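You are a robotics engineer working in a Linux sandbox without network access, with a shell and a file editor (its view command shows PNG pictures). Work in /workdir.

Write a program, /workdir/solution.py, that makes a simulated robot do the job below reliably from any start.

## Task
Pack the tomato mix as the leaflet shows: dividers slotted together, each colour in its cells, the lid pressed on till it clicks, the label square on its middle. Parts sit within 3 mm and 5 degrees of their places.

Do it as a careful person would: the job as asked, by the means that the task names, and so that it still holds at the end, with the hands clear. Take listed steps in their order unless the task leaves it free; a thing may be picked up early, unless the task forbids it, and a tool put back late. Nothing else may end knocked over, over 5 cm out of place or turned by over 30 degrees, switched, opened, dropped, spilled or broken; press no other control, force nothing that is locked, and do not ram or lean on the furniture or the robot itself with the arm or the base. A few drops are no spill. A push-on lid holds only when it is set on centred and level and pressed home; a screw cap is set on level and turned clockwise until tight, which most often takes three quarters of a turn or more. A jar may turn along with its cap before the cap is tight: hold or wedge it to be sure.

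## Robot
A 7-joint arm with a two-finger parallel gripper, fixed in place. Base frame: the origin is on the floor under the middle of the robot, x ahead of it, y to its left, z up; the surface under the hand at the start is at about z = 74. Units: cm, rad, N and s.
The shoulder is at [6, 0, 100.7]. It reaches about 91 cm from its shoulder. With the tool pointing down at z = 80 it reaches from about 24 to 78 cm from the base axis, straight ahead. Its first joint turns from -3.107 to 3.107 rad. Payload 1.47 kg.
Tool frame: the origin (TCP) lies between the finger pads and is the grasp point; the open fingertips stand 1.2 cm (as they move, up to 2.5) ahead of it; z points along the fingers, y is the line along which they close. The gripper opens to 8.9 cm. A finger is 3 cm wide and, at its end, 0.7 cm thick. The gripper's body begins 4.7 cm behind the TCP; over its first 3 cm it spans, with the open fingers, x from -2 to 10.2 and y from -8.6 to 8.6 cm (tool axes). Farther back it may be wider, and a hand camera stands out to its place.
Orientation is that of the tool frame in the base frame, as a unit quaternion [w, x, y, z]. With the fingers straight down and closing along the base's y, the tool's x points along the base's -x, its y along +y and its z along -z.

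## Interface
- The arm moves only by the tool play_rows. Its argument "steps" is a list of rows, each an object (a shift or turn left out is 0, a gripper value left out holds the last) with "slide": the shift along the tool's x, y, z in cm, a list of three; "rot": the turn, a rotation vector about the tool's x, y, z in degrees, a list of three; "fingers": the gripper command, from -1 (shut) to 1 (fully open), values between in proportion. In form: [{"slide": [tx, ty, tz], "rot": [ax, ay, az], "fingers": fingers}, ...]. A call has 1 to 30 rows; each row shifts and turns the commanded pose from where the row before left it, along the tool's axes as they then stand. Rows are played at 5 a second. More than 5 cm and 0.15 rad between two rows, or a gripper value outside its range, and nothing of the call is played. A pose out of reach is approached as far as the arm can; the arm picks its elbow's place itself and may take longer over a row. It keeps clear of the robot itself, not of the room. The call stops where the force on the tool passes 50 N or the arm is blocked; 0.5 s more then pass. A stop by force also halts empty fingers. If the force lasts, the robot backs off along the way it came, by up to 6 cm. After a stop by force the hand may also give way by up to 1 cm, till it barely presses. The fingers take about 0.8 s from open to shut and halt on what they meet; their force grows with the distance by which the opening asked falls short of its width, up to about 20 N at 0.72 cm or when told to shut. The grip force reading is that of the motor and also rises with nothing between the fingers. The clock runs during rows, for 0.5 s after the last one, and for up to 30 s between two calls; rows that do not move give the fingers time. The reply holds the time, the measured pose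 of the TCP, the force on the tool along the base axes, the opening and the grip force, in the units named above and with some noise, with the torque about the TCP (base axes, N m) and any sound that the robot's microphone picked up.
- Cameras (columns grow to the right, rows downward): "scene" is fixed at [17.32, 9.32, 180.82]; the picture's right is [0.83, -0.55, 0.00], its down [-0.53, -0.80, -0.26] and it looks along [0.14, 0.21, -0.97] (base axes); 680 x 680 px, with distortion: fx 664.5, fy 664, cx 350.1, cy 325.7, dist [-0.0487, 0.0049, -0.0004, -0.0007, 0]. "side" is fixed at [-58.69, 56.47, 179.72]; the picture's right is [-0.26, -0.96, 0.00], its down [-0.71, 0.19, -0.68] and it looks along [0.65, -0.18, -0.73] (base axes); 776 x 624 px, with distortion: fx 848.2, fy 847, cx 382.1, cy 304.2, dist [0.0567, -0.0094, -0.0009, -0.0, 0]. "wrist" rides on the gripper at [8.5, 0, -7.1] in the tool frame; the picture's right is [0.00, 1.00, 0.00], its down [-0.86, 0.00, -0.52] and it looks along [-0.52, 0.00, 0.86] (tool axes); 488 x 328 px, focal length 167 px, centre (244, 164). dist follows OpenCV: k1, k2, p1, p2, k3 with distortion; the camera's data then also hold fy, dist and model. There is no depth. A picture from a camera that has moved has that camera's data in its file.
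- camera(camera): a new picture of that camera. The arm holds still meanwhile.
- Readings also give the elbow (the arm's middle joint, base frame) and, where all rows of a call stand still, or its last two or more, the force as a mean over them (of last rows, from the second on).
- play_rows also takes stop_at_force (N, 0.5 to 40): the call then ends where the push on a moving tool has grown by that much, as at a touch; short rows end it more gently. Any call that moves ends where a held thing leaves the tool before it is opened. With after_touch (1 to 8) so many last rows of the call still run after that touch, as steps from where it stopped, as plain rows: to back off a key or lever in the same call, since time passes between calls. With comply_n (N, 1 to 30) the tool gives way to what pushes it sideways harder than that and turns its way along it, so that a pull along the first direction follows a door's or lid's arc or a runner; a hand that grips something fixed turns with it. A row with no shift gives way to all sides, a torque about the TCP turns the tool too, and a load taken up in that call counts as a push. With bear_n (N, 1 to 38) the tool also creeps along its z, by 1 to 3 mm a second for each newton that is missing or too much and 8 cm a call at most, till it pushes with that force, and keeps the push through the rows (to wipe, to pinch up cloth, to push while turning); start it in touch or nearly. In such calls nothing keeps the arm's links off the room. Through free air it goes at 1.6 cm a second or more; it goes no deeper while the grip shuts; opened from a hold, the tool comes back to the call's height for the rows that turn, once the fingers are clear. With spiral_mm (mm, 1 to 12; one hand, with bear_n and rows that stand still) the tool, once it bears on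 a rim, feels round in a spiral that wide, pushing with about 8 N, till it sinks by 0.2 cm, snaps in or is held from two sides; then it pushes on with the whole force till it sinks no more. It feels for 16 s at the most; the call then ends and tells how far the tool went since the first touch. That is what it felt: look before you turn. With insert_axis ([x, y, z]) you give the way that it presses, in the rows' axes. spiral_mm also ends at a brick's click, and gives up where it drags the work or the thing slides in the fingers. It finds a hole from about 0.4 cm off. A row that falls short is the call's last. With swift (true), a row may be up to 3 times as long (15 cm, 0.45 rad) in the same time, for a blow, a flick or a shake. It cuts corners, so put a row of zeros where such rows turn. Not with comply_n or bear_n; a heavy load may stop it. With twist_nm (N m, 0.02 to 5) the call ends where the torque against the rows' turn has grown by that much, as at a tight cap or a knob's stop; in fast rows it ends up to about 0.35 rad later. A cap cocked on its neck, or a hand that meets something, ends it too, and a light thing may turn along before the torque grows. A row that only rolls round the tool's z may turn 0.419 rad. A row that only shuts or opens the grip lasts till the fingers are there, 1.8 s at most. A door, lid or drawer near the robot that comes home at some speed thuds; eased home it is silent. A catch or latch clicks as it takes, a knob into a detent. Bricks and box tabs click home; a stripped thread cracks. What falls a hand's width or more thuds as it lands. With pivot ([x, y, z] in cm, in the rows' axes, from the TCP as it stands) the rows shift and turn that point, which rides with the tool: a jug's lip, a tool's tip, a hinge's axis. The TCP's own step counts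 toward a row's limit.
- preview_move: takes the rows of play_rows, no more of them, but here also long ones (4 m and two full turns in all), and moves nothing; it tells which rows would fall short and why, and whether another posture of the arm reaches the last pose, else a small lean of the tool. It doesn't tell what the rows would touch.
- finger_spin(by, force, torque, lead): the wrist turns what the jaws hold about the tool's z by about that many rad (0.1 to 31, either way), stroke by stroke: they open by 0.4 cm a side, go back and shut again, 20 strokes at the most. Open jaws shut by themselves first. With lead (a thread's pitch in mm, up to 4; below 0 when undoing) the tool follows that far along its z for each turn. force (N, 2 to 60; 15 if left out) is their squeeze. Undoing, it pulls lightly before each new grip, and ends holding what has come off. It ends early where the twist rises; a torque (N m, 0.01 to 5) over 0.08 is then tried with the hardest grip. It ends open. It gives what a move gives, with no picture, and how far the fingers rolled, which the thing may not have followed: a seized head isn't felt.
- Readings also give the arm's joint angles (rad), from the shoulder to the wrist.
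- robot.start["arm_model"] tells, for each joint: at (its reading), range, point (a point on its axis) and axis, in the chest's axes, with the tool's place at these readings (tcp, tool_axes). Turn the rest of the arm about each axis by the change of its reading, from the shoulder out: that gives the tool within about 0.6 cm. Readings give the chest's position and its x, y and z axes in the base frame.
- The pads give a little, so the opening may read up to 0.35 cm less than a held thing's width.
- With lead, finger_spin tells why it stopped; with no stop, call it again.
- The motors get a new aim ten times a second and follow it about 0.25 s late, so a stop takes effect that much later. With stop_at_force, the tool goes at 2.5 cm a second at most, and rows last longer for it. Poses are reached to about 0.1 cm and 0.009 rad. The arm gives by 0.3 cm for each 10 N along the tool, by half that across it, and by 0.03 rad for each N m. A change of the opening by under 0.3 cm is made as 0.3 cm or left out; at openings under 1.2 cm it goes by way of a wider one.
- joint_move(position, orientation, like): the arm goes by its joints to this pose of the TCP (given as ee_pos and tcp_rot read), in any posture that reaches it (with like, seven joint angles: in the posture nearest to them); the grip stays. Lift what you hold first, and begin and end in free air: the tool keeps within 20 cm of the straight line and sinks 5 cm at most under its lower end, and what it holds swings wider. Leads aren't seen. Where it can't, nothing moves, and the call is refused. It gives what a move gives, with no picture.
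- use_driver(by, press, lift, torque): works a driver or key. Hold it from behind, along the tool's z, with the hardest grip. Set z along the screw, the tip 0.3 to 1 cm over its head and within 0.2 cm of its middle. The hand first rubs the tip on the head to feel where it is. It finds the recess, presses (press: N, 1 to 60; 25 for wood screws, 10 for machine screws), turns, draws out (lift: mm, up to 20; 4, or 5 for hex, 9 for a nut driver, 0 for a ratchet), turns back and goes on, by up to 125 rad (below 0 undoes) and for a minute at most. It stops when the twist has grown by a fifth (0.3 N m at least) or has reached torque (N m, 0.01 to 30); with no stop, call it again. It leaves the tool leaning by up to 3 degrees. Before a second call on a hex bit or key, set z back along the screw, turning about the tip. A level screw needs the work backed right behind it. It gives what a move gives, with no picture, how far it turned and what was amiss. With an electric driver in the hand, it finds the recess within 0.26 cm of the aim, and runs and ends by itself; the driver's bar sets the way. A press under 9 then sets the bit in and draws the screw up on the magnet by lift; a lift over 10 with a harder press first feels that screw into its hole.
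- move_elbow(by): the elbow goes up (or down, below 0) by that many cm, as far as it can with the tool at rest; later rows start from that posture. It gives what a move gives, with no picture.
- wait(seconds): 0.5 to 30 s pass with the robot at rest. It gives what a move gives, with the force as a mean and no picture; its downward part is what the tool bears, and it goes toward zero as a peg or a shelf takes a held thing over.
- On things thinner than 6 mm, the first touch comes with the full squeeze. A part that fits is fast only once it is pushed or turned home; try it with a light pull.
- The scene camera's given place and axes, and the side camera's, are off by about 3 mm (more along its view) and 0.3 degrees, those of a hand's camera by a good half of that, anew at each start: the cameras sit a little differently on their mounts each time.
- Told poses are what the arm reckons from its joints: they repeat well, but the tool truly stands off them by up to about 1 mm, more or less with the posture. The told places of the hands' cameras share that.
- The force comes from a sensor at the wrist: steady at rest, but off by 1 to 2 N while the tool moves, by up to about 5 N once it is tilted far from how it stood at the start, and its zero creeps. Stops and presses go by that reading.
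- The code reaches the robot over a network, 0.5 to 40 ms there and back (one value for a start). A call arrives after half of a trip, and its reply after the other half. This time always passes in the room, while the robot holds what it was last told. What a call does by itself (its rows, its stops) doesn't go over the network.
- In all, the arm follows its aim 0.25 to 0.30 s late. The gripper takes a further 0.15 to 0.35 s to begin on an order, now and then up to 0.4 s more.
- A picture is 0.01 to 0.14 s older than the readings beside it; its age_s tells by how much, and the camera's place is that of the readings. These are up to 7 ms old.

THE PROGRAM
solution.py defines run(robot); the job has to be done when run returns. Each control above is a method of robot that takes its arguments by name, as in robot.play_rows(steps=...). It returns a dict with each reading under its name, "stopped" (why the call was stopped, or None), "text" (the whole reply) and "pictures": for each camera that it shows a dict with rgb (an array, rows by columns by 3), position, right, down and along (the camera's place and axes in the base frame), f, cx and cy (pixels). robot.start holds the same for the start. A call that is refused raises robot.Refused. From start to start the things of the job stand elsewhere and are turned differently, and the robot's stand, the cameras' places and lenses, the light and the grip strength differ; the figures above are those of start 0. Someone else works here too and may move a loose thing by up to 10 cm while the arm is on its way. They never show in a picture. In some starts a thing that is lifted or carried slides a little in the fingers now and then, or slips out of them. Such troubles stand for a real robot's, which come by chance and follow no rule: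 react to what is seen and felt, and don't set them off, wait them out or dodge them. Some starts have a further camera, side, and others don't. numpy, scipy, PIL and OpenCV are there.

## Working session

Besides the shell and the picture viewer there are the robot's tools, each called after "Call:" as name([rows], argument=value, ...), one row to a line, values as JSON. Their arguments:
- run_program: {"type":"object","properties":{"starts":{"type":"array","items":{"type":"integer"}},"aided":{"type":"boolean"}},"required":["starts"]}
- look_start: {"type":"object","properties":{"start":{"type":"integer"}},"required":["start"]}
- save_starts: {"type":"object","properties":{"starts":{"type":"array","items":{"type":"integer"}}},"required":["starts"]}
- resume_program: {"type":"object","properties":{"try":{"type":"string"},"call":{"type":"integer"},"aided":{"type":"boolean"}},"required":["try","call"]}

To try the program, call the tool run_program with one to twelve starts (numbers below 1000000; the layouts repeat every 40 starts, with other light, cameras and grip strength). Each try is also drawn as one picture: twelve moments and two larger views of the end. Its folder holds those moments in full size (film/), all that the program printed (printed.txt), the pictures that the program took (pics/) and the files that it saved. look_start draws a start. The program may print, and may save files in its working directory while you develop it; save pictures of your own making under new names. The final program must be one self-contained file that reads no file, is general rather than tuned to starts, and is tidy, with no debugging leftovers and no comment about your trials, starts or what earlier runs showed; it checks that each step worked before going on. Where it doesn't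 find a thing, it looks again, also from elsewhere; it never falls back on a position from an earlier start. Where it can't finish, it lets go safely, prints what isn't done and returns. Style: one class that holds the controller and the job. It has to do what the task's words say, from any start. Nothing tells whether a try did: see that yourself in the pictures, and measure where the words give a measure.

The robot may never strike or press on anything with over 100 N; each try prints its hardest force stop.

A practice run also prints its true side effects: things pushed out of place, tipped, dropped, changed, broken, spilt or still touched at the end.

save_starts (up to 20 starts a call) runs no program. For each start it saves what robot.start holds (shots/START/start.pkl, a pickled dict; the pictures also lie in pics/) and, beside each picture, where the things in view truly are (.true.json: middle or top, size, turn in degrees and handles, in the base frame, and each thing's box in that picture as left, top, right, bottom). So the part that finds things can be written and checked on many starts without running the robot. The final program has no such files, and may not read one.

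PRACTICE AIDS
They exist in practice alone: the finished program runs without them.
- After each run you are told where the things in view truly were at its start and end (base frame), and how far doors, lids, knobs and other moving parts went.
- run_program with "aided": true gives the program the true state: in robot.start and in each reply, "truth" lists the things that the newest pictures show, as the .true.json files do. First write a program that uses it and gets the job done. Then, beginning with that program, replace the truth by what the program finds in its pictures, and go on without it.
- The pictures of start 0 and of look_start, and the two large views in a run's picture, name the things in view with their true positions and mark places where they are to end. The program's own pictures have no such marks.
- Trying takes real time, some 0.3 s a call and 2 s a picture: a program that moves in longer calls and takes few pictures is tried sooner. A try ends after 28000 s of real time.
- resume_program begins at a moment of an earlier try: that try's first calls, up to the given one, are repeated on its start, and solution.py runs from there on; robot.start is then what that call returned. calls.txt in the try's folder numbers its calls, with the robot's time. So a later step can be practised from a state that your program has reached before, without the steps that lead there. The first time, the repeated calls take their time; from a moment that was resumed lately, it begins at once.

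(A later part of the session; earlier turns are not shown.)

View /workdir/v/a.png

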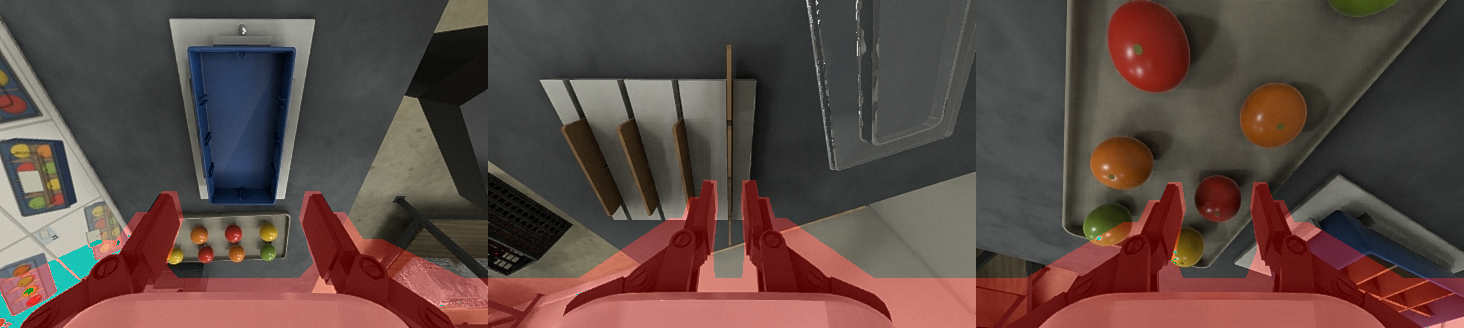

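```bash
cd /workdir; ls; ls src runs; cat src/a_head.py; cat src/motion0.py
```

```text
base.py
data
explore.py
geo.py
iktest.py
last.sh
lastl.sh
off.py
out.sh
pics
runs
shots
show.py
sl.py
solution.py
src
start0
t1.py
t2.py
t3.py
t4.py
tab.py
tile.py
tr.py
v
runs:
003_start0
004_start0
005_start0
006_start0
007_start0
008_start0
009_start0
010_start0
011_start0
012_start0
013_start0
014_start0
015_start0
016_start0
017_start0
018_start0
019_start18
020_start18
021_start18
022_start31
022_start38
022_start5
022_start8

src:
a_head.py
c_eyes.py
collect.py
motion0.py
"""Packs the tomato mix: dividers, tomatoes, lid and label. Units: cm, rad, N."""
from itertools import product
from types import SimpleNamespace

import cv2
import numpy as np
from scipy.optimize import minimize
from scipy.spatial.transform import Rotation

UP = np.array([0.0, 0.0, 1.0])

# Heights of the table and of what stands on it.
TABLE = 74.0
RIM = TABLE + 4.6            # the punnet's rim
RACKED = TABLE + 3.6         # top edge of a divider in the rack
SEATED = TABLE + 4.0         # top edge of a divider in the punnet
IN_TRAY = TABLE + 2.0        # middle of a tomato in the tray
IN_CELL = TABLE + 2.6        # middle of a tomato in its cell
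CLOSED = TABLE + 6.0         # top of the lid once it has clicked
DISPENSED = TABLE + 7.05     # the label on its dispenser

# Sizes of the parts.
PUNNET = (19.8, 10.0, 4.0)
LID = (20.5, 10.8, 2.1)
SKIRT = 0.7                  # height of the lid's outer wall
BOSS = 5.2                   # width of the lid's raised middle
LONG, SHORT, DIVIDER_HEIGHT = 19.0, 9.3, 3.0
PITCH = 4.8                  # from cell to cell
TOMATO = 1.7                 # radius
HINGE = 0.7                  # from the label's middle to where its held part bends

# The leaflet's plan as the robot sees it: front row, then back row, from left to right.
PLAN = ('red', 'yellow', 'green', 'orange', 'green', 'orange', 'red', 'yellow')


def unit(heading):
    return np.array([np.cos(heading), np.sin(heading), 0.0])


def wrap(angle, period=2 * np.pi):
    return (angle + period / 2) % period - period / 2


def turn(vector):
    return cv2.Rodrigues(np.asarray(vector, float))[0]


def turn_of(matrix):
    return Rotation.from_matrix(matrix).as_rotvec()


def at_height(point, z):
    return np.array([point[0], point[1], z], float)


def hand(heading, lean=(0.0, 0.0)):
    """Tool axes: fingers down, camera toward heading, then tipped toward the level vector lean."""
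    x = unit(heading)
    return turn([lean[1], -lean[0], 0]) @ np.column_stack([x, np.cross(-UP, x), -UP])


def corners(xs, ys, zs):
    return np.array(list(product(xs, ys, zs)), float)


class Packer:
    """The controller and the job."""
import numpy as np, cv2, pickle, os
from scipy.spatial.transform import Rotation
UP = np.array([0.0, 0.0, 1.0])
def unit(a): return np.array([np.cos(a), np.sin(a), 0.0])
def wrap(a, period=2 * np.pi): return (a + period / 2) % period - period / 2
def turn(v): return cv2.Rodrigues(np.asarray(v, float))[0]
def turn_of(R): return Rotation.from_matrix(R).as_rotvec()
def hand(heading, lean=(0, 0)):
    x = unit(heading)
    return turn([lean[1], -lean[0], 0]) @ np.column_stack([x, np.cross(-UP, x), -UP])
def sideways(heading, pitch, up=1):
    d = unit(heading)
    z = d * np.cos(pitch) - UP * np.sin(pitch)
    y = up * (d * np.sin(pitch) + UP * np.cos(pitch))
    return np.column_stack([np.cross(y, z), y, z])
class Lost(Exception): pass
class Arm:
    def __init__(self, robot):
        self.robot = robot
        s = robot.start
        self.note(s)
        self.cp, self.cR = self.p, self.R
        m = s['arm_model']; o = np.array(s['chest position']); self.shoulder = np.array(m['point'][1]) + o
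        self.rest = np.array(m['at']); self.limits = np.array(m['range'])
        self.points = np.array(m['point']) + o
        self.axes = np.array(m['axis']) / np.linalg.norm(m['axis'], axis=1)[:, None]
        self.tcp0 = np.array(m['tcp']) + o
        self.tool0 = Rotation.from_matrix(np.array(m['tool_axes']).T).as_matrix()
    def note(self, r):
        self.r = r
        self.p = np.array(r['ee_pos'], float)
        self.R = Rotation.from_quat(np.roll(r['tcp_rot'], -1)).as_matrix()
        self.q = np.array(r['joint angles'])
        return r
    def fk(self, q):
        R, t, P, A = np.eye(3), np.zeros(3), [], []
        for p, a, d in zip(self.points, self.axes, q - self.rest):
            P.append(R @ p + t); A.append(R @ a)
            S = turn(a * d)
            t, R = t + R @ (p - S @ p), R @ S
        return R @ self.tcp0 + t, R @ self.tool0, np.array(P), np.array(A)
    def ik(self, p, R, seed=None):
        if seed is None:
            az = self.azimuth(p)
            seed = [az, 0.3, 0, 1.5, 0, 1.2, wrap(az - self.split(R)[0])]
        q = np.array(seed, float)
        for k in range(80):
            pk, Rk, P, A = self.fk(q)
            e = np.r_[(p - pk) / 30, cv2.Rodrigues(R @ Rk.T)[0].ravel()]
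            J = np.vstack([np.cross(A, pk - P).T / 30, A.T])
            Ji = J.T @ np.linalg.inv(J @ J.T + 1e-3 * np.eye(6))
            dq = Ji @ e + (np.eye(7) - Ji @ J)[:, 2] * (seed[2] - q[2]) * (0.5 if k < 50 else 0)
            q = np.clip(q + dq * min(1, 0.3 / (np.abs(dq).max() + 1e-9)), self.limits[:, 0] + .1, self.limits[:, 1] - .1)
            if np.abs(dq).max() < 1e-4: break
        return q if np.linalg.norm(e) < 2e-3 else None
    def azimuth(self, p): return np.arctan2(p[1] - self.shoulder[1], p[0] - self.shoulder[0])
    def radius(self, p): return np.hypot(*(p[:2] - self.shoulder[:2]))
    def reaches(self, p, R, margin=1.0):
        return self.ik(p + margin * unit(self.azimuth(p)), R) is not None
    def split(self, R):
        z = R[:, 2]; s = np.hypot(z[0], z[1])
        lean = z[:2] * (np.arctan2(s, -z[2]) / max(s, 1e-9))
        x = turn([-lean[1], lean[0], 0]) @ R[:, 0]
        return np.arctan2(x[1], x[0]), lean
    def near_heading(self, p, heading):
        az = self.azimuth(p)
        return az + wrap(heading - az, np.pi)
    def line(self, a, b, step):
        (p0, R0), (p1, R1) = a, b
        rv = turn_of(R0.T @ R1)
        if np.linalg.norm(rv) < 1.0:
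            n = int(max(np.linalg.norm(p1 - p0) / step, np.linalg.norm(rv) / min(0.14, step * 0.1))) + 1
            return [(p0 + (p1 - p0) * k / n, R0 @ turn(rv * k / n)) for k in range(1, n + 1)]
        (h0, l0), (h1, l1) = self.split(R0), self.split(R1)
        a0 = self.azimuth(p0); a1 = a0 + wrap(self.azimuth(p1) - a0)
        h0, h1 = a0 + wrap(h0 - a0), a1 + wrap(h1 - a1)
        n = int(max(np.linalg.norm(p1 - p0) / step, np.hypot(h1 - h0, np.linalg.norm(l1 - l0)) / 0.135)) + 1
        return [(p0 + (p1 - p0) * k / n, hand(h0 + (h1 - h0) * k / n, l0 + (l1 - l0) * k / n)) for k in range(1, n + 1)]
    def go(self, *way, step=4.0, width=None, **kw):
        poses = [(self.cp, self.cR)]
        for w in way:
            p, R = w if isinstance(w, tuple) else (w, poses[-1][1])
            poses += self.line(poses[-1], (np.asarray(p, float), R), step)
        rows = [{'slide': (Ra.T @ (pb - pa)).tolist(), 'rot': np.degrees(turn_of(Ra.T @ Rb)).tolist()} for (pa, Ra), (pb, Rb) in zip(poses, poses[1:])]
        if width is not None: rows[0]['fingers'] = float(np.clip(width / 4.45 - 1, -1, 1))
        for k in range(0, len(rows), 30):
            r = self.note(self.robot.play_rows(steps=rows[k:k + 30], **kw))
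            if r.get('heard'): print('   heard', r['heard'])
            if r['stopped']:
                if 'changed by as much' in r['stopped'] and len(way) == 1:
                    d = poses[-1][0] - self.cp
                    t = (self.p - self.cp) @ d / max(d @ d, 1e-9)
                    self.cp, self.cR = self.cp + t * d, self.cR @ turn(turn_of(self.cR.T @ poses[-1][1]) * t)
                    return False
                self.cp, self.cR = self.p, self.R
                print('STOP', r['stopped'], self.p)
                if 'left the tool' in r['stopped']: raise Lost()
                return False
        self.cp, self.cR = poses[-1]
        if np.linalg.norm(self.p - self.cp) > 0.5: print('OFF', self.p, self.cp.round(2), self.q)
        return True
    def travel(self, p, R, height, **kw):
        z = max(height, min(self.cp[2], p[2]))
        a = np.r_[self.cp[:2], max(z, self.cp[2])]; b = np.r_[p[:2], max(z, p[2])]
        way = [(a, self.cR)] * bool(a[2] > self.cp[2] + .01) + [(b, R)] + [(p, R)] * bool(b[2] > p[2] + .01)
        return self.go(*way, **kw)
    def swing(self, p, R, q=None):
        q = self.ik(p, R) if q is None else q
        r = self.note(self.robot.joint_move(position=p.tolist(), orientation=np.roll(Rotation.from_matrix(R).as_quat(), 1).tolist(), like=q.tolist()))
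        self.cp, self.cR = p, R
        if r['stopped']: print('JSTOP', r['stopped']); self.cp, self.cR = self.p, self.R
    def jaws(self, w):
        return self.note(self.robot.play_rows(steps=[{'fingers': float(np.clip(w / 4.45 - 1, -1, 1))}]))['opening']
    def felt(self):
        return np.array(self.note(self.robot.play_rows(steps=[{}] * 3))['mean force'])
    def lower(self, z, force, step=0.2):
        last = None
        for _ in range(6):
            if self.go(np.r_[self.cp[:2], z], step=step, stop_at_force=force): return False
            if last is not None and last - self.p[2] < 0.12: break
            last = self.p[2]
        return True
    @staticmethod
    def tip(w): return np.interp(w, [3.6, 4.5, 5.3, 6.7, 8.9], [2.48, 2.37, 2.28, 1.97, 1.28])
```

```bash
cd /workdir; cat src/c_eyes.py
```

```text
    # ---------------------------------------------------------------- pictures

    def prepare(self, shot, camera, width):
        """A picture in units of the table's brightness, with its corrected camera."""
        origin = np.array(shot['position'], float)
        axes = np.array([shot['right'], shot['down'], shot['along']], float)
        pic = SimpleNamespace(
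            rgb=shot['rgb'].astype(np.float32), origin=origin, axes=axes,
            focal=np.array([shot['f'], shot.get('fy', shot['f'])]),
            middle=np.array([shot['cx'], shot['cy']]), dist=shot.get('dist'),
            free=np.ones(shot['rgb'].shape[:2], np.uint8))
        if camera == 'wrist':
            pic.R = axes.T @ self.mount_axes
            pic.p = origin - pic.R @ self.mount
            pic.origin = origin + pic.R @ self.mount_error[:3]
            pic.axes = axes @ pic.R @ turn(-self.mount_error[3:]) @ pic.R.T
            self.mask_fingers(pic, width)
        if camera not in self.gains:
            self.gains[camera] = self.table_colour(pic)
        pic.rgb /= self.gains[camera]
        return pic

    def mask_fingers(self, pic, width):
        tip, half = self.tip(width), width / 2
        parts = [corners((-1.3, 1.3), (half - 0.1, half + 0.8), (tip - 2.2, tip + 0.1)),
                 corners((-1.5, 1.5), (half - 0.1, half + 1.4), (tip - 4.6, tip - 1.9)),
                 np.r_[corners((-1.9, 1.9), (half - 0.1, half + 1.9), (tip - 3.9,)),
                       corners((-1.9, 1.9), (0.4, half + 5.5), (-5.5,))]]
        for part, side in product(parts, (1, -1)):
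            uv = self.project(pic, pic.p + (part * [1, side, 1]) @ pic.R.T)
            cv2.fillConvexPoly(pic.free, cv2.convexHull(np.int32(np.round(uv))), 0)
        pic.free[int(self.project(pic, pic.p + pic.R @ [3.0, 0, -4.7])[0, 1]):] = 0

    def table_colour(self, pic):
        """The bare table, which is a slightly bluish grey, sets the white balance."""
        rgb, seen = self.ortho(pic, at_height(self.centre, TABLE), 0.0, (30, 30), 0.5)
        pixels = rgb[seen]
        level = pixels.mean(1)
        low, high = np.percentile(level, (15, 45))
        return np.float32(np.median(pixels[(level >= low) & (level <= high)], 0) / [0.95, 1.0, 1.04])

    @staticmethod
    def project(pic, points):
        local = (np.reshape(points, (-1, 3)) - pic.origin) @ pic.axes.T
        xy = local[:, :2] / np.maximum(local[:, 2:], 0.1)
        if pic.dist is not None:
            k1, k2, p1, p2, k3 = pic.dist
            x, y = np.clip(xy, -1.5, 1.5).T
            rr = x * x + y * y
            radial = 1 + rr * (k1 + rr * (k2 + rr * k3))
            xy = np.column_stack([x * radial + 2 * p1 * x * y + p2 * (rr + 2 * x * x),
                                  y * radial + 2 * p2 * x * y + p1 * (rr + 2 * y * y)])
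        return xy * pic.focal + pic.middle

    @staticmethod
    def sample(pic, uv):
        """Colours at a grid of pixel places, and which of them are in plain view."""
        uv = np.float32(uv)
        return (cv2.remap(pic.rgb, uv, None, cv2.INTER_LINEAR, borderMode=cv2.BORDER_REPLICATE),
                cv2.remap(pic.free, uv, None, cv2.INTER_NEAREST) > 0)

    def ortho(self, pic, centre, heading, half, res):
        """The level plane round centre as seen from above; its columns run along heading."""
        u, v = (np.arange(-round(h / res), round(h / res) + 1) * res for h in half)
        points = centre + u[None, :, None] * unit(heading) + v[:, None, None] * unit(heading + np.pi / 2)
        return self.sample(pic, self.project(pic, points).reshape(len(v), len(u), 2))

    def sweep(self, pic, centre, radius, margin, res, headings, features, score):
        """The best (score, place, heading) of a pattern within radius of centre."""
        layers = np.float32(features(*self.ortho(pic, centre, 0.0, (radius + margin,) * 2, res)))
        n = len(layers) // 2
        rows, cols = np.mgrid[-n:n + 1, -n:n + 1]
        outside = np.hypot(rows, cols) * res > radius
        best = (-np.inf, centre, 0.0)
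        for heading in headings:
            matrix = cv2.getRotationMatrix2D((n, n), np.degrees(heading), 1)
            turned = cv2.warpAffine(layers, matrix, (2 * n + 1,) * 2)

            def box(layer, du, dv, u=0.0, v=0.0):
                size = tuple(2 * int(d / res / 2) + 1 for d in (du, dv))
                return np.roll(cv2.blur(layer, size), (-round(v / res), -round(u / res)), (0, 1))

            scores = score(turned, box)
            scores[outside] = -np.inf
            i, j = np.unravel_index(np.argmax(scores), scores.shape)
            if scores[i, j] > best[0]:
                shift = (j - n) * unit(heading) + (i - n) * unit(heading + np.pi / 2)
                best = (scores[i, j], centre + shift * res, heading)
        return best

    def fit_outline(self, pics, shape, x, spread, channel, contrast, use=None, reaches=(6, 3, 2)):
        """Fits the outline of the convex body shape(x, pic) to the edges at which channel rises
        toward its inside. Returns x and the share of the outline that was found."""
        start = x = np.array(x, float)
        spread = np.array(spread, float)
        share = 0.0
        for reach in reaches:
            marks = [self.edge_marks(pic, shape(x, pic), channel, reach, use) for pic in pics]
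            weight = np.concatenate([np.clip(m.strength / contrast, 0, 1) ** 2 for m in marks])
            if len(weight) < 8:
                return x, 0.0

            def misses(x):
                return np.concatenate([
                    np.sum((self.project(pic, m.mix @ shape(x, pic)) - m.found) * m.normal, 1)
                    for pic, m in zip(pics, marks)])

            for scale in (reach / 2, reach / 3, reach / 4, reach / 4):
                miss = misses(x)
                slope = np.column_stack([(misses(x + d) - miss) / 0.01 for d in np.diag(spread * 0.01)])
                w = weight / (1 + (miss / scale) ** 2) ** 2
                step = np.linalg.solve(slope.T @ (slope * w[:, None]) + np.eye(len(x)),
                                       slope.T @ (w * miss) + (x - start) / spread)
                x = x - step * spread
            share = np.mean((np.abs(misses(x)) < 1.0) & (weight > 0.25))
        return x, share

    def edge_marks(self, pic, vertices, channel, reach, use):
        """Points along a convex body's outline, each with the nearest edge across it."""
        uv = self.project(pic, vertices)
        hull = cv2.convexHull(np.float32(uv), returnPoints=False).ravel()
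        mix, normal = [np.zeros((0, len(uv)))], [np.zeros((0, 2))]
        for a, b in zip(hull, np.roll(hull, -1)):
            along = uv[b] - uv[a]
            length = np.linalg.norm(along)
            if length < 1 or (use is not None and not (use[a] and use[b])):
                continue
            count = int(np.clip(length / 3, 1, 80))
            t = (np.arange(count) + 0.5) / count
            mix.append(np.outer(1 - t, np.eye(len(uv))[a]) + np.outer(t, np.eye(len(uv))[b]))
            across = np.array([-along[1], along[0]]) / length
            normal.append(np.tile(across * np.sign(across @ (uv.mean(0) - uv[a])), (count, 1)))
        mix, normal = np.concatenate(mix), np.concatenate(normal)
        if not len(mix):
            return SimpleNamespace(mix=mix, normal=normal, found=normal, strength=np.zeros(0))
        steps = np.arange(-reach - 1.5, reach + 1.6, 0.5)
        points = self.project(pic, mix @ vertices)
        grid = points[:, None] + normal[:, None] * steps[:, None]
        views = [self.sample(pic, grid + k * normal[:, None, ::-1] * [1, -1]) for k in (-1, 0, 1)]
        profile = channel(np.mean([rgb for rgb, _ in views], 0))
        rise, steps = profile[:, 4:] - profile[:, :-4], steps[2:-2]
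        k = 1 + np.argmax((rise * np.exp(-0.5 * (steps / reach) ** 2))[:, 1:-1], 1)
        before, peak, after = (rise[np.arange(len(k)), k + d] for d in (-1, 0, 1))
        fine = np.clip((after - before) / np.maximum(2 * (2 * peak - before - after), 1e-6), -1, 1)
        found = points + normal * (steps[k] + 0.5 * fine)[:, None]
        seen = views[1][1].all(1)
        return SimpleNamespace(mix=mix[seen], normal=normal[seen], found=found[seen], strength=peak[seen])

    # ---------------------------------------------------------------- finding the parts

    @staticmethod
    def blue(rgb):
        return rgb[..., 2] - rgb[..., 0]

    @staticmethod
    def tint(rgb):
        """Red against blue whatever the shade: above 0 for card, below 0 for the punnet."""
        return (rgb[..., 0] - rgb[..., 2]) / (rgb[..., 0] + rgb[..., 2] + 0.1)

    @staticmethod
    def placed(vertices, x, z):
        return vertices @ turn(UP * x[2]).T + [x[0], x[1], z]

    def spot_punnet(self, pic, near, radius):
        def features(rgb, seen):
            return np.dstack([(self.tint(rgb) < -0.2) & seen, (rgb.min(2) > 1.3) & seen])

        def score(layers, box):
            blue, white = cv2.split(layers)
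            ring = (box(white, 24, 14) * 336 - box(white, 20, 10) * 200) / 136
            return 2 * box(blue, 20, 10) - box(blue, 24, 14) * 1.68 + 0.5 * box(blue, 18, 8) + 0.5 * ring

        value, place, heading = self.sweep(pic, at_height(near, RIM - 1.5), radius, 13, 0.4,
                                           np.radians(np.arange(0, 180, 5)), features, score)
        return (at_height(place, RIM), heading) if value > 0.8 else None

    def fit_punnet(self, pics, place, heading, calibrate=False, reaches=(6, 3, 2)):
        """The rim's (x, y, heading); with calibrate also the wrist camera's error on its mount."""
        body = corners((-PUNNET[0] / 2, PUNNET[0] / 2), (-PUNNET[1] / 2, PUNNET[1] / 2), (0, -PUNNET[2]))

        def shape(x, pic):
            vertices = self.placed(body, x, RIM)
            if calibrate:
                local = (vertices - pic.origin) @ pic.R - x[3:6]
                vertices = pic.origin + local @ turn(x[6:]) @ pic.R.T
            return vertices

        extra = ([0.17] * 3 + [0.003] * 3) * calibrate
        return self.fit_outline(pics, shape, [*place[:2], heading] + [0] * len(extra),
                                [1, 1, 0.1] + extra, self.blue, 0.3, body[:, 2] == 0, reaches)

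    def spot_divider(self, pic, near, radius, length, z, headings=None):
        """Place and heading of the bright top edge of a divider of that length at height z."""
        def features(rgb, seen):
            card = (rgb[..., 1] > 0.55 * rgb[..., 0]) & (self.tint(rgb) < 0.45)
            return np.clip(-self.blue(rgb), 0, 0.6) * np.where(card, 1, 0.3) * seen

        def score(warm, box):
            thirds = [box(warm, length / 3, 0.3, u=k * length / 3) for k in (-1, 0, 1)]
            flanks = np.maximum(box(warm, length, 0.5, v=1.6), box(warm, length, 0.5, v=-1.6))
            beside = (box(warm, length, 0.2, v=0.6) + box(warm, length, 0.2, v=-0.6)) / 2
            beyond = sum(box(warm, 2, 0.3, u=k * (length / 2 + 1.2)) for k in (-1, 1))
            return (np.mean(thirds, 0) + np.min(thirds, 0)) / 2 - 0.6 * (flanks + beyond) - 0.3 * beside

        if headings is None:
            headings = np.radians(np.arange(0, 180, 2.5 if length == LONG else 4))
        value, place, heading = self.sweep(pic, at_height(near, z), radius, length / 2 + 2.5,
                                           0.15 if radius < 15 else 0.2, headings, features, score)
        return (place, heading, value) if value > 0.08 else None

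    def fit_divider(self, pic, place, heading, length):
        """The exact middle and heading of a divider's top edge, seen from straight above it."""
        res = 0.04
        for half in (0.6, 0.35):
            rgb, seen = self.ortho(pic, place, heading, (length / 2 + 1.2, half), res)
            warm = np.clip(-self.blue(rgb), 0, None)
            v, u = ((np.arange(n) - n // 2) * res for n in warm.shape)
            ridge = np.clip(warm - 0.5 * warm.max(0), 0, None) + 1e-6
            good = (np.abs(u) < length / 2 - 0.6) & seen[np.abs(v) < 0.2].all(0) & (warm.max(0) > 0.25)
            if good.sum() * res < 0.5 * length:
                return None
            slope, offset = np.polyfit(u[good], (v @ ridge / ridge.sum(0))[good], 1)
            place, heading = place + offset * unit(heading + np.pi / 2), heading + slope
        ends = [self.card_end(pic, place, k * unit(heading), length / 2, 1.0) for k in (1, -1)]
        if None in ends or abs(sum(ends) - length + 0.2) > 0.5:
            return None
        return place + unit(heading) * (ends[0] - ends[1]) / 2, heading

    def card_end(self, pic, start, way, expected, reach):
        """How far from start along way the line of a divider ends in the picture."""
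        s = expected + np.arange(-reach - 0.5, reach + 0.5, 0.02)
        side = np.cross(way, UP)
        points = start + s[None, :, None] * way + np.array([-0.05, 0, 0.05])[:, None, None] * side
        rgb, seen = self.sample(pic, self.project(pic, points).reshape(3, -1, 2))
        tint = np.clip(self.tint(rgb.mean(0)), 0, 0.25)
        drop = np.convolve(tint, np.r_[-np.ones(12), np.ones(12)] / 12, 'same')
        drop[:25] = drop[-25:] = 0
        k = int(np.argmax(drop))
        if drop[k] < 0.08 or not seen[1, k - 10:k + 10].all():
            return None
        near = np.clip(drop[k - 12:k + 13] - 0.6 * drop[k], 0, None)
        return float(s[k - 12:k + 13] @ near / near.sum())

    @staticmethod
    def colour_of(rgb):
        red, green, blue = rgb
        hue = (green - blue) / max(red - blue, 0.05)
        return 'red' if hue < 0.16 else 'orange' if hue < 0.58 else 'yellow' if hue < 1.12 else 'green'

    def spot_tomatoes(self, pic, near, radius, z):
        """(place, colour) of each round, vivid thing of a tomato's size."""
        res = 0.15
        rgb, seen = self.ortho(pic, at_height(near, z), 0.0, (radius + 3,) * 2, res)
        top = rgb[..., :2].max(2)
        vivid = np.uint8((top - rgb[..., 2] > 0.45 * top) & (top - rgb[..., 2] > 0.4) & seen)
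        outlines = cv2.findContours(vivid, cv2.RETR_EXTERNAL, cv2.CHAIN_APPROX_SIMPLE)[0]
        depth = cv2.distanceTransform(cv2.drawContours(vivid.copy(), outlines, -1, 1, -1), cv2.DIST_L2, 5) * res
        rows, cols = (np.mgrid[:len(top), :len(top)] - len(top) // 2) * res
        found = []
        while depth.max() > 1.2:
            k = np.unravel_index(np.argmax(cv2.blur(depth, (5, 5))), depth.shape)
            distance = np.hypot(rows - rows[k], cols - cols[k])
            core = (depth > depth[k] - 0.5) & (distance < 2)
            if depth[k] < 2.1 and vivid[(distance > 2.5) & (distance < 3)].mean() < 0.4:
                place = at_height(near, z) + [cols[core].mean(), rows[core].mean(), 0]
                found.append((place, self.colour_of(np.median(rgb[(distance < 1.1) & (vivid > 0)], 0))))
            depth[distance < max(2.4, depth[k] + 1)] = 0
        return found

    def fit_tomato(self, pic, place, axes=None):
        """A tomato's exact middle: in a level plane, or along the given pair of directions."""
        axes = np.eye(3)[:2] if axes is None else np.array(axes)
        angles = np.arange(36) * np.pi / 18

        def shape(x, pic):
            middle = place + x[:2] @ axes
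            sight = middle - pic.origin
            a = np.cross(sight, pic.axes[0])
            b = np.cross(sight, a)
            ring = np.outer(np.cos(angles), a / np.linalg.norm(a)) + np.outer(np.sin(angles), b / np.linalg.norm(b))
            return middle + ring * x[2] / np.sqrt(1 - x[2] ** 2 / (sight @ sight))

        def vivid(rgb):
            top = rgb[..., :2].max(-1)
            return (top - rgb[..., 2]) / (top + 0.6)

        x, share = self.fit_outline([pic], shape, [0, 0, TOMATO], [1, 1, 0.1], vivid, 0.12)
        return place + x[:2] @ axes if share > 0.5 else None

    def spot_lid(self, pic, near, radius, z):
        """The clear lid shows as a rectangle a little brighter than the table round it."""
        def features(rgb, seen):
            level = np.log(np.clip(cv2.GaussianBlur(rgb.mean(2), (0, 0), 0.7), 0.3, 1.9))
            plain = seen & (np.abs(self.tint(cv2.blur(rgb, (3, 3)))) < 0.11)
            return np.dstack([level, plain, plain & (np.abs(level) < 0.35)])

        def score(layers, box):
            level, plain, table = cv2.split(layers)
            sides = []
            for axis, sign in product((0, 1), (1, -1)):
                def moved(layer, cm):
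                    return np.roll(layer, -sign * round(cm / res), 1 - axis)
                step = np.clip(moved(level, -0.45) - moved(level, 0.45), -0.1, 0.15) / 0.15
                step *= moved(table, 0.9) * moved(plain, -0.6)
                size = (0.3, LID[1]) if axis == 0 else (LID[0], 0.3)
                sides.append(moved(box(step, *size), LID[axis] / 2))
            inside = box(np.float32(level > 0.55), 13, 5)
            return (np.mean(sides, 0) + np.sort(sides, 0)[:2].mean(0)) / 2 - 0.5 * inside

        res = 0.25
        value, place, heading = self.sweep(pic, at_height(near, z + 0.4), radius, 13, res,
                                           np.radians(np.arange(0, 180, 4)), features, score)
        return (at_height(place, z), heading, value) if value > 0.4 else None

    def fit_lid(self, pic, place, heading, reaches=(6, 3, 2)):
        """The exact middle of the lid's lower edge, which is level, and its heading."""
        body = corners((-LID[0] / 2, LID[0] / 2), (-LID[1] / 2, LID[1] / 2), (0, SKIRT))
        x, share = self.fit_outline(
            [pic], lambda x, _: self.placed(body, x, place[2]), [*place[:2], heading], [1, 1, 0.1],
            lambda rgb: np.log(np.clip(rgb.mean(-1), 0.3, 1.45)), 0.1, None, reaches)
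        return (at_height(x, place[2]), x[2]) if share > 0.45 else None

    @staticmethod
    def label_print(res):
        """The label's dotted blue band and the white next to it, with the band's middle at v = 0."""
        v, u = np.mgrid[-round(1.0 / res):round(1.0 / res) + 1, -round(2.9 / res):round(2.9 / res) + 1] * res
        rgb = np.zeros(u.shape + (3,), np.float32) + np.float32([0.7, 1.1, 1.7])
        rgb[v > 0.82] = 2.6
        dots = (2.5, 0.6, 0.6), (2.8, 2.3, 0.6), (2.8, 1.4, 0.6), (1.6, 2.2, 0.7)
        for k, colour in enumerate(dots):
            rgb[np.hypot(u - 1.32 * (k - 1.5), v) < 0.55] = colour
        return cv2.GaussianBlur(rgb, (0, 0), max(0.08 / res, 0.6))

    def spot_label(self, pic, near, radius, z, headings):
        """The label's middle and the heading of its long side, by the row of coloured dots."""
        res = 0.2
        pattern = self.label_print(res)

        def score(rgb, _):
            rows, cols = (n // 2 for n in pattern.shape[:2])
            return np.pad(cv2.matchTemplate(rgb, pattern, cv2.TM_CCOEFF_NORMED), ((rows,), (cols,)))

        value, dots, heading = self.sweep(pic, at_height(near, z), radius + 1.2, 3.5, res, headings,
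                                          lambda rgb, seen: rgb, score)
        if value < 0.55:
            return None
        middle = dots + 1.12 * unit(heading + np.pi / 2)
        middle, heading, value = self.match(pic, middle, heading, self.label_print(0.05), 0.05, -1.12)
        return (middle, heading, value) if value > 0.7 else None

    def match(self, pic, place, heading, pattern, res, offset):
        """Moves a level pattern, whose middle lies offset across from place, till it fits best."""
        half = [(n // 2) * res for n in pattern.shape[1::-1]]

        def misfit(x):
            angle = heading + x[2] / 3
            centre = place + [x[0], x[1], 0] + offset * unit(angle + np.pi / 2)
            rgb, seen = self.ortho(pic, centre, angle, half, res)
            if seen.mean() < 0.3:
                return 1.0
            a, b = (c[seen] - c[seen].mean(0) for c in (rgb, pattern))
            return -np.sum(a * b) / np.sqrt(np.sum(a * a) * np.sum(b * b) + 1e-9)

        simplex = np.r_[np.zeros((1, 3)), 0.12 * np.eye(3)]
        best = minimize(misfit, np.zeros(3), method='Nelder-Mead',
                        options={'initial_simplex': simplex, 'xatol': 0.004, 'fatol': 1e-4})
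        return place + [best.x[0], best.x[1], 0], heading + best.x[2] / 3, -best.fun
```

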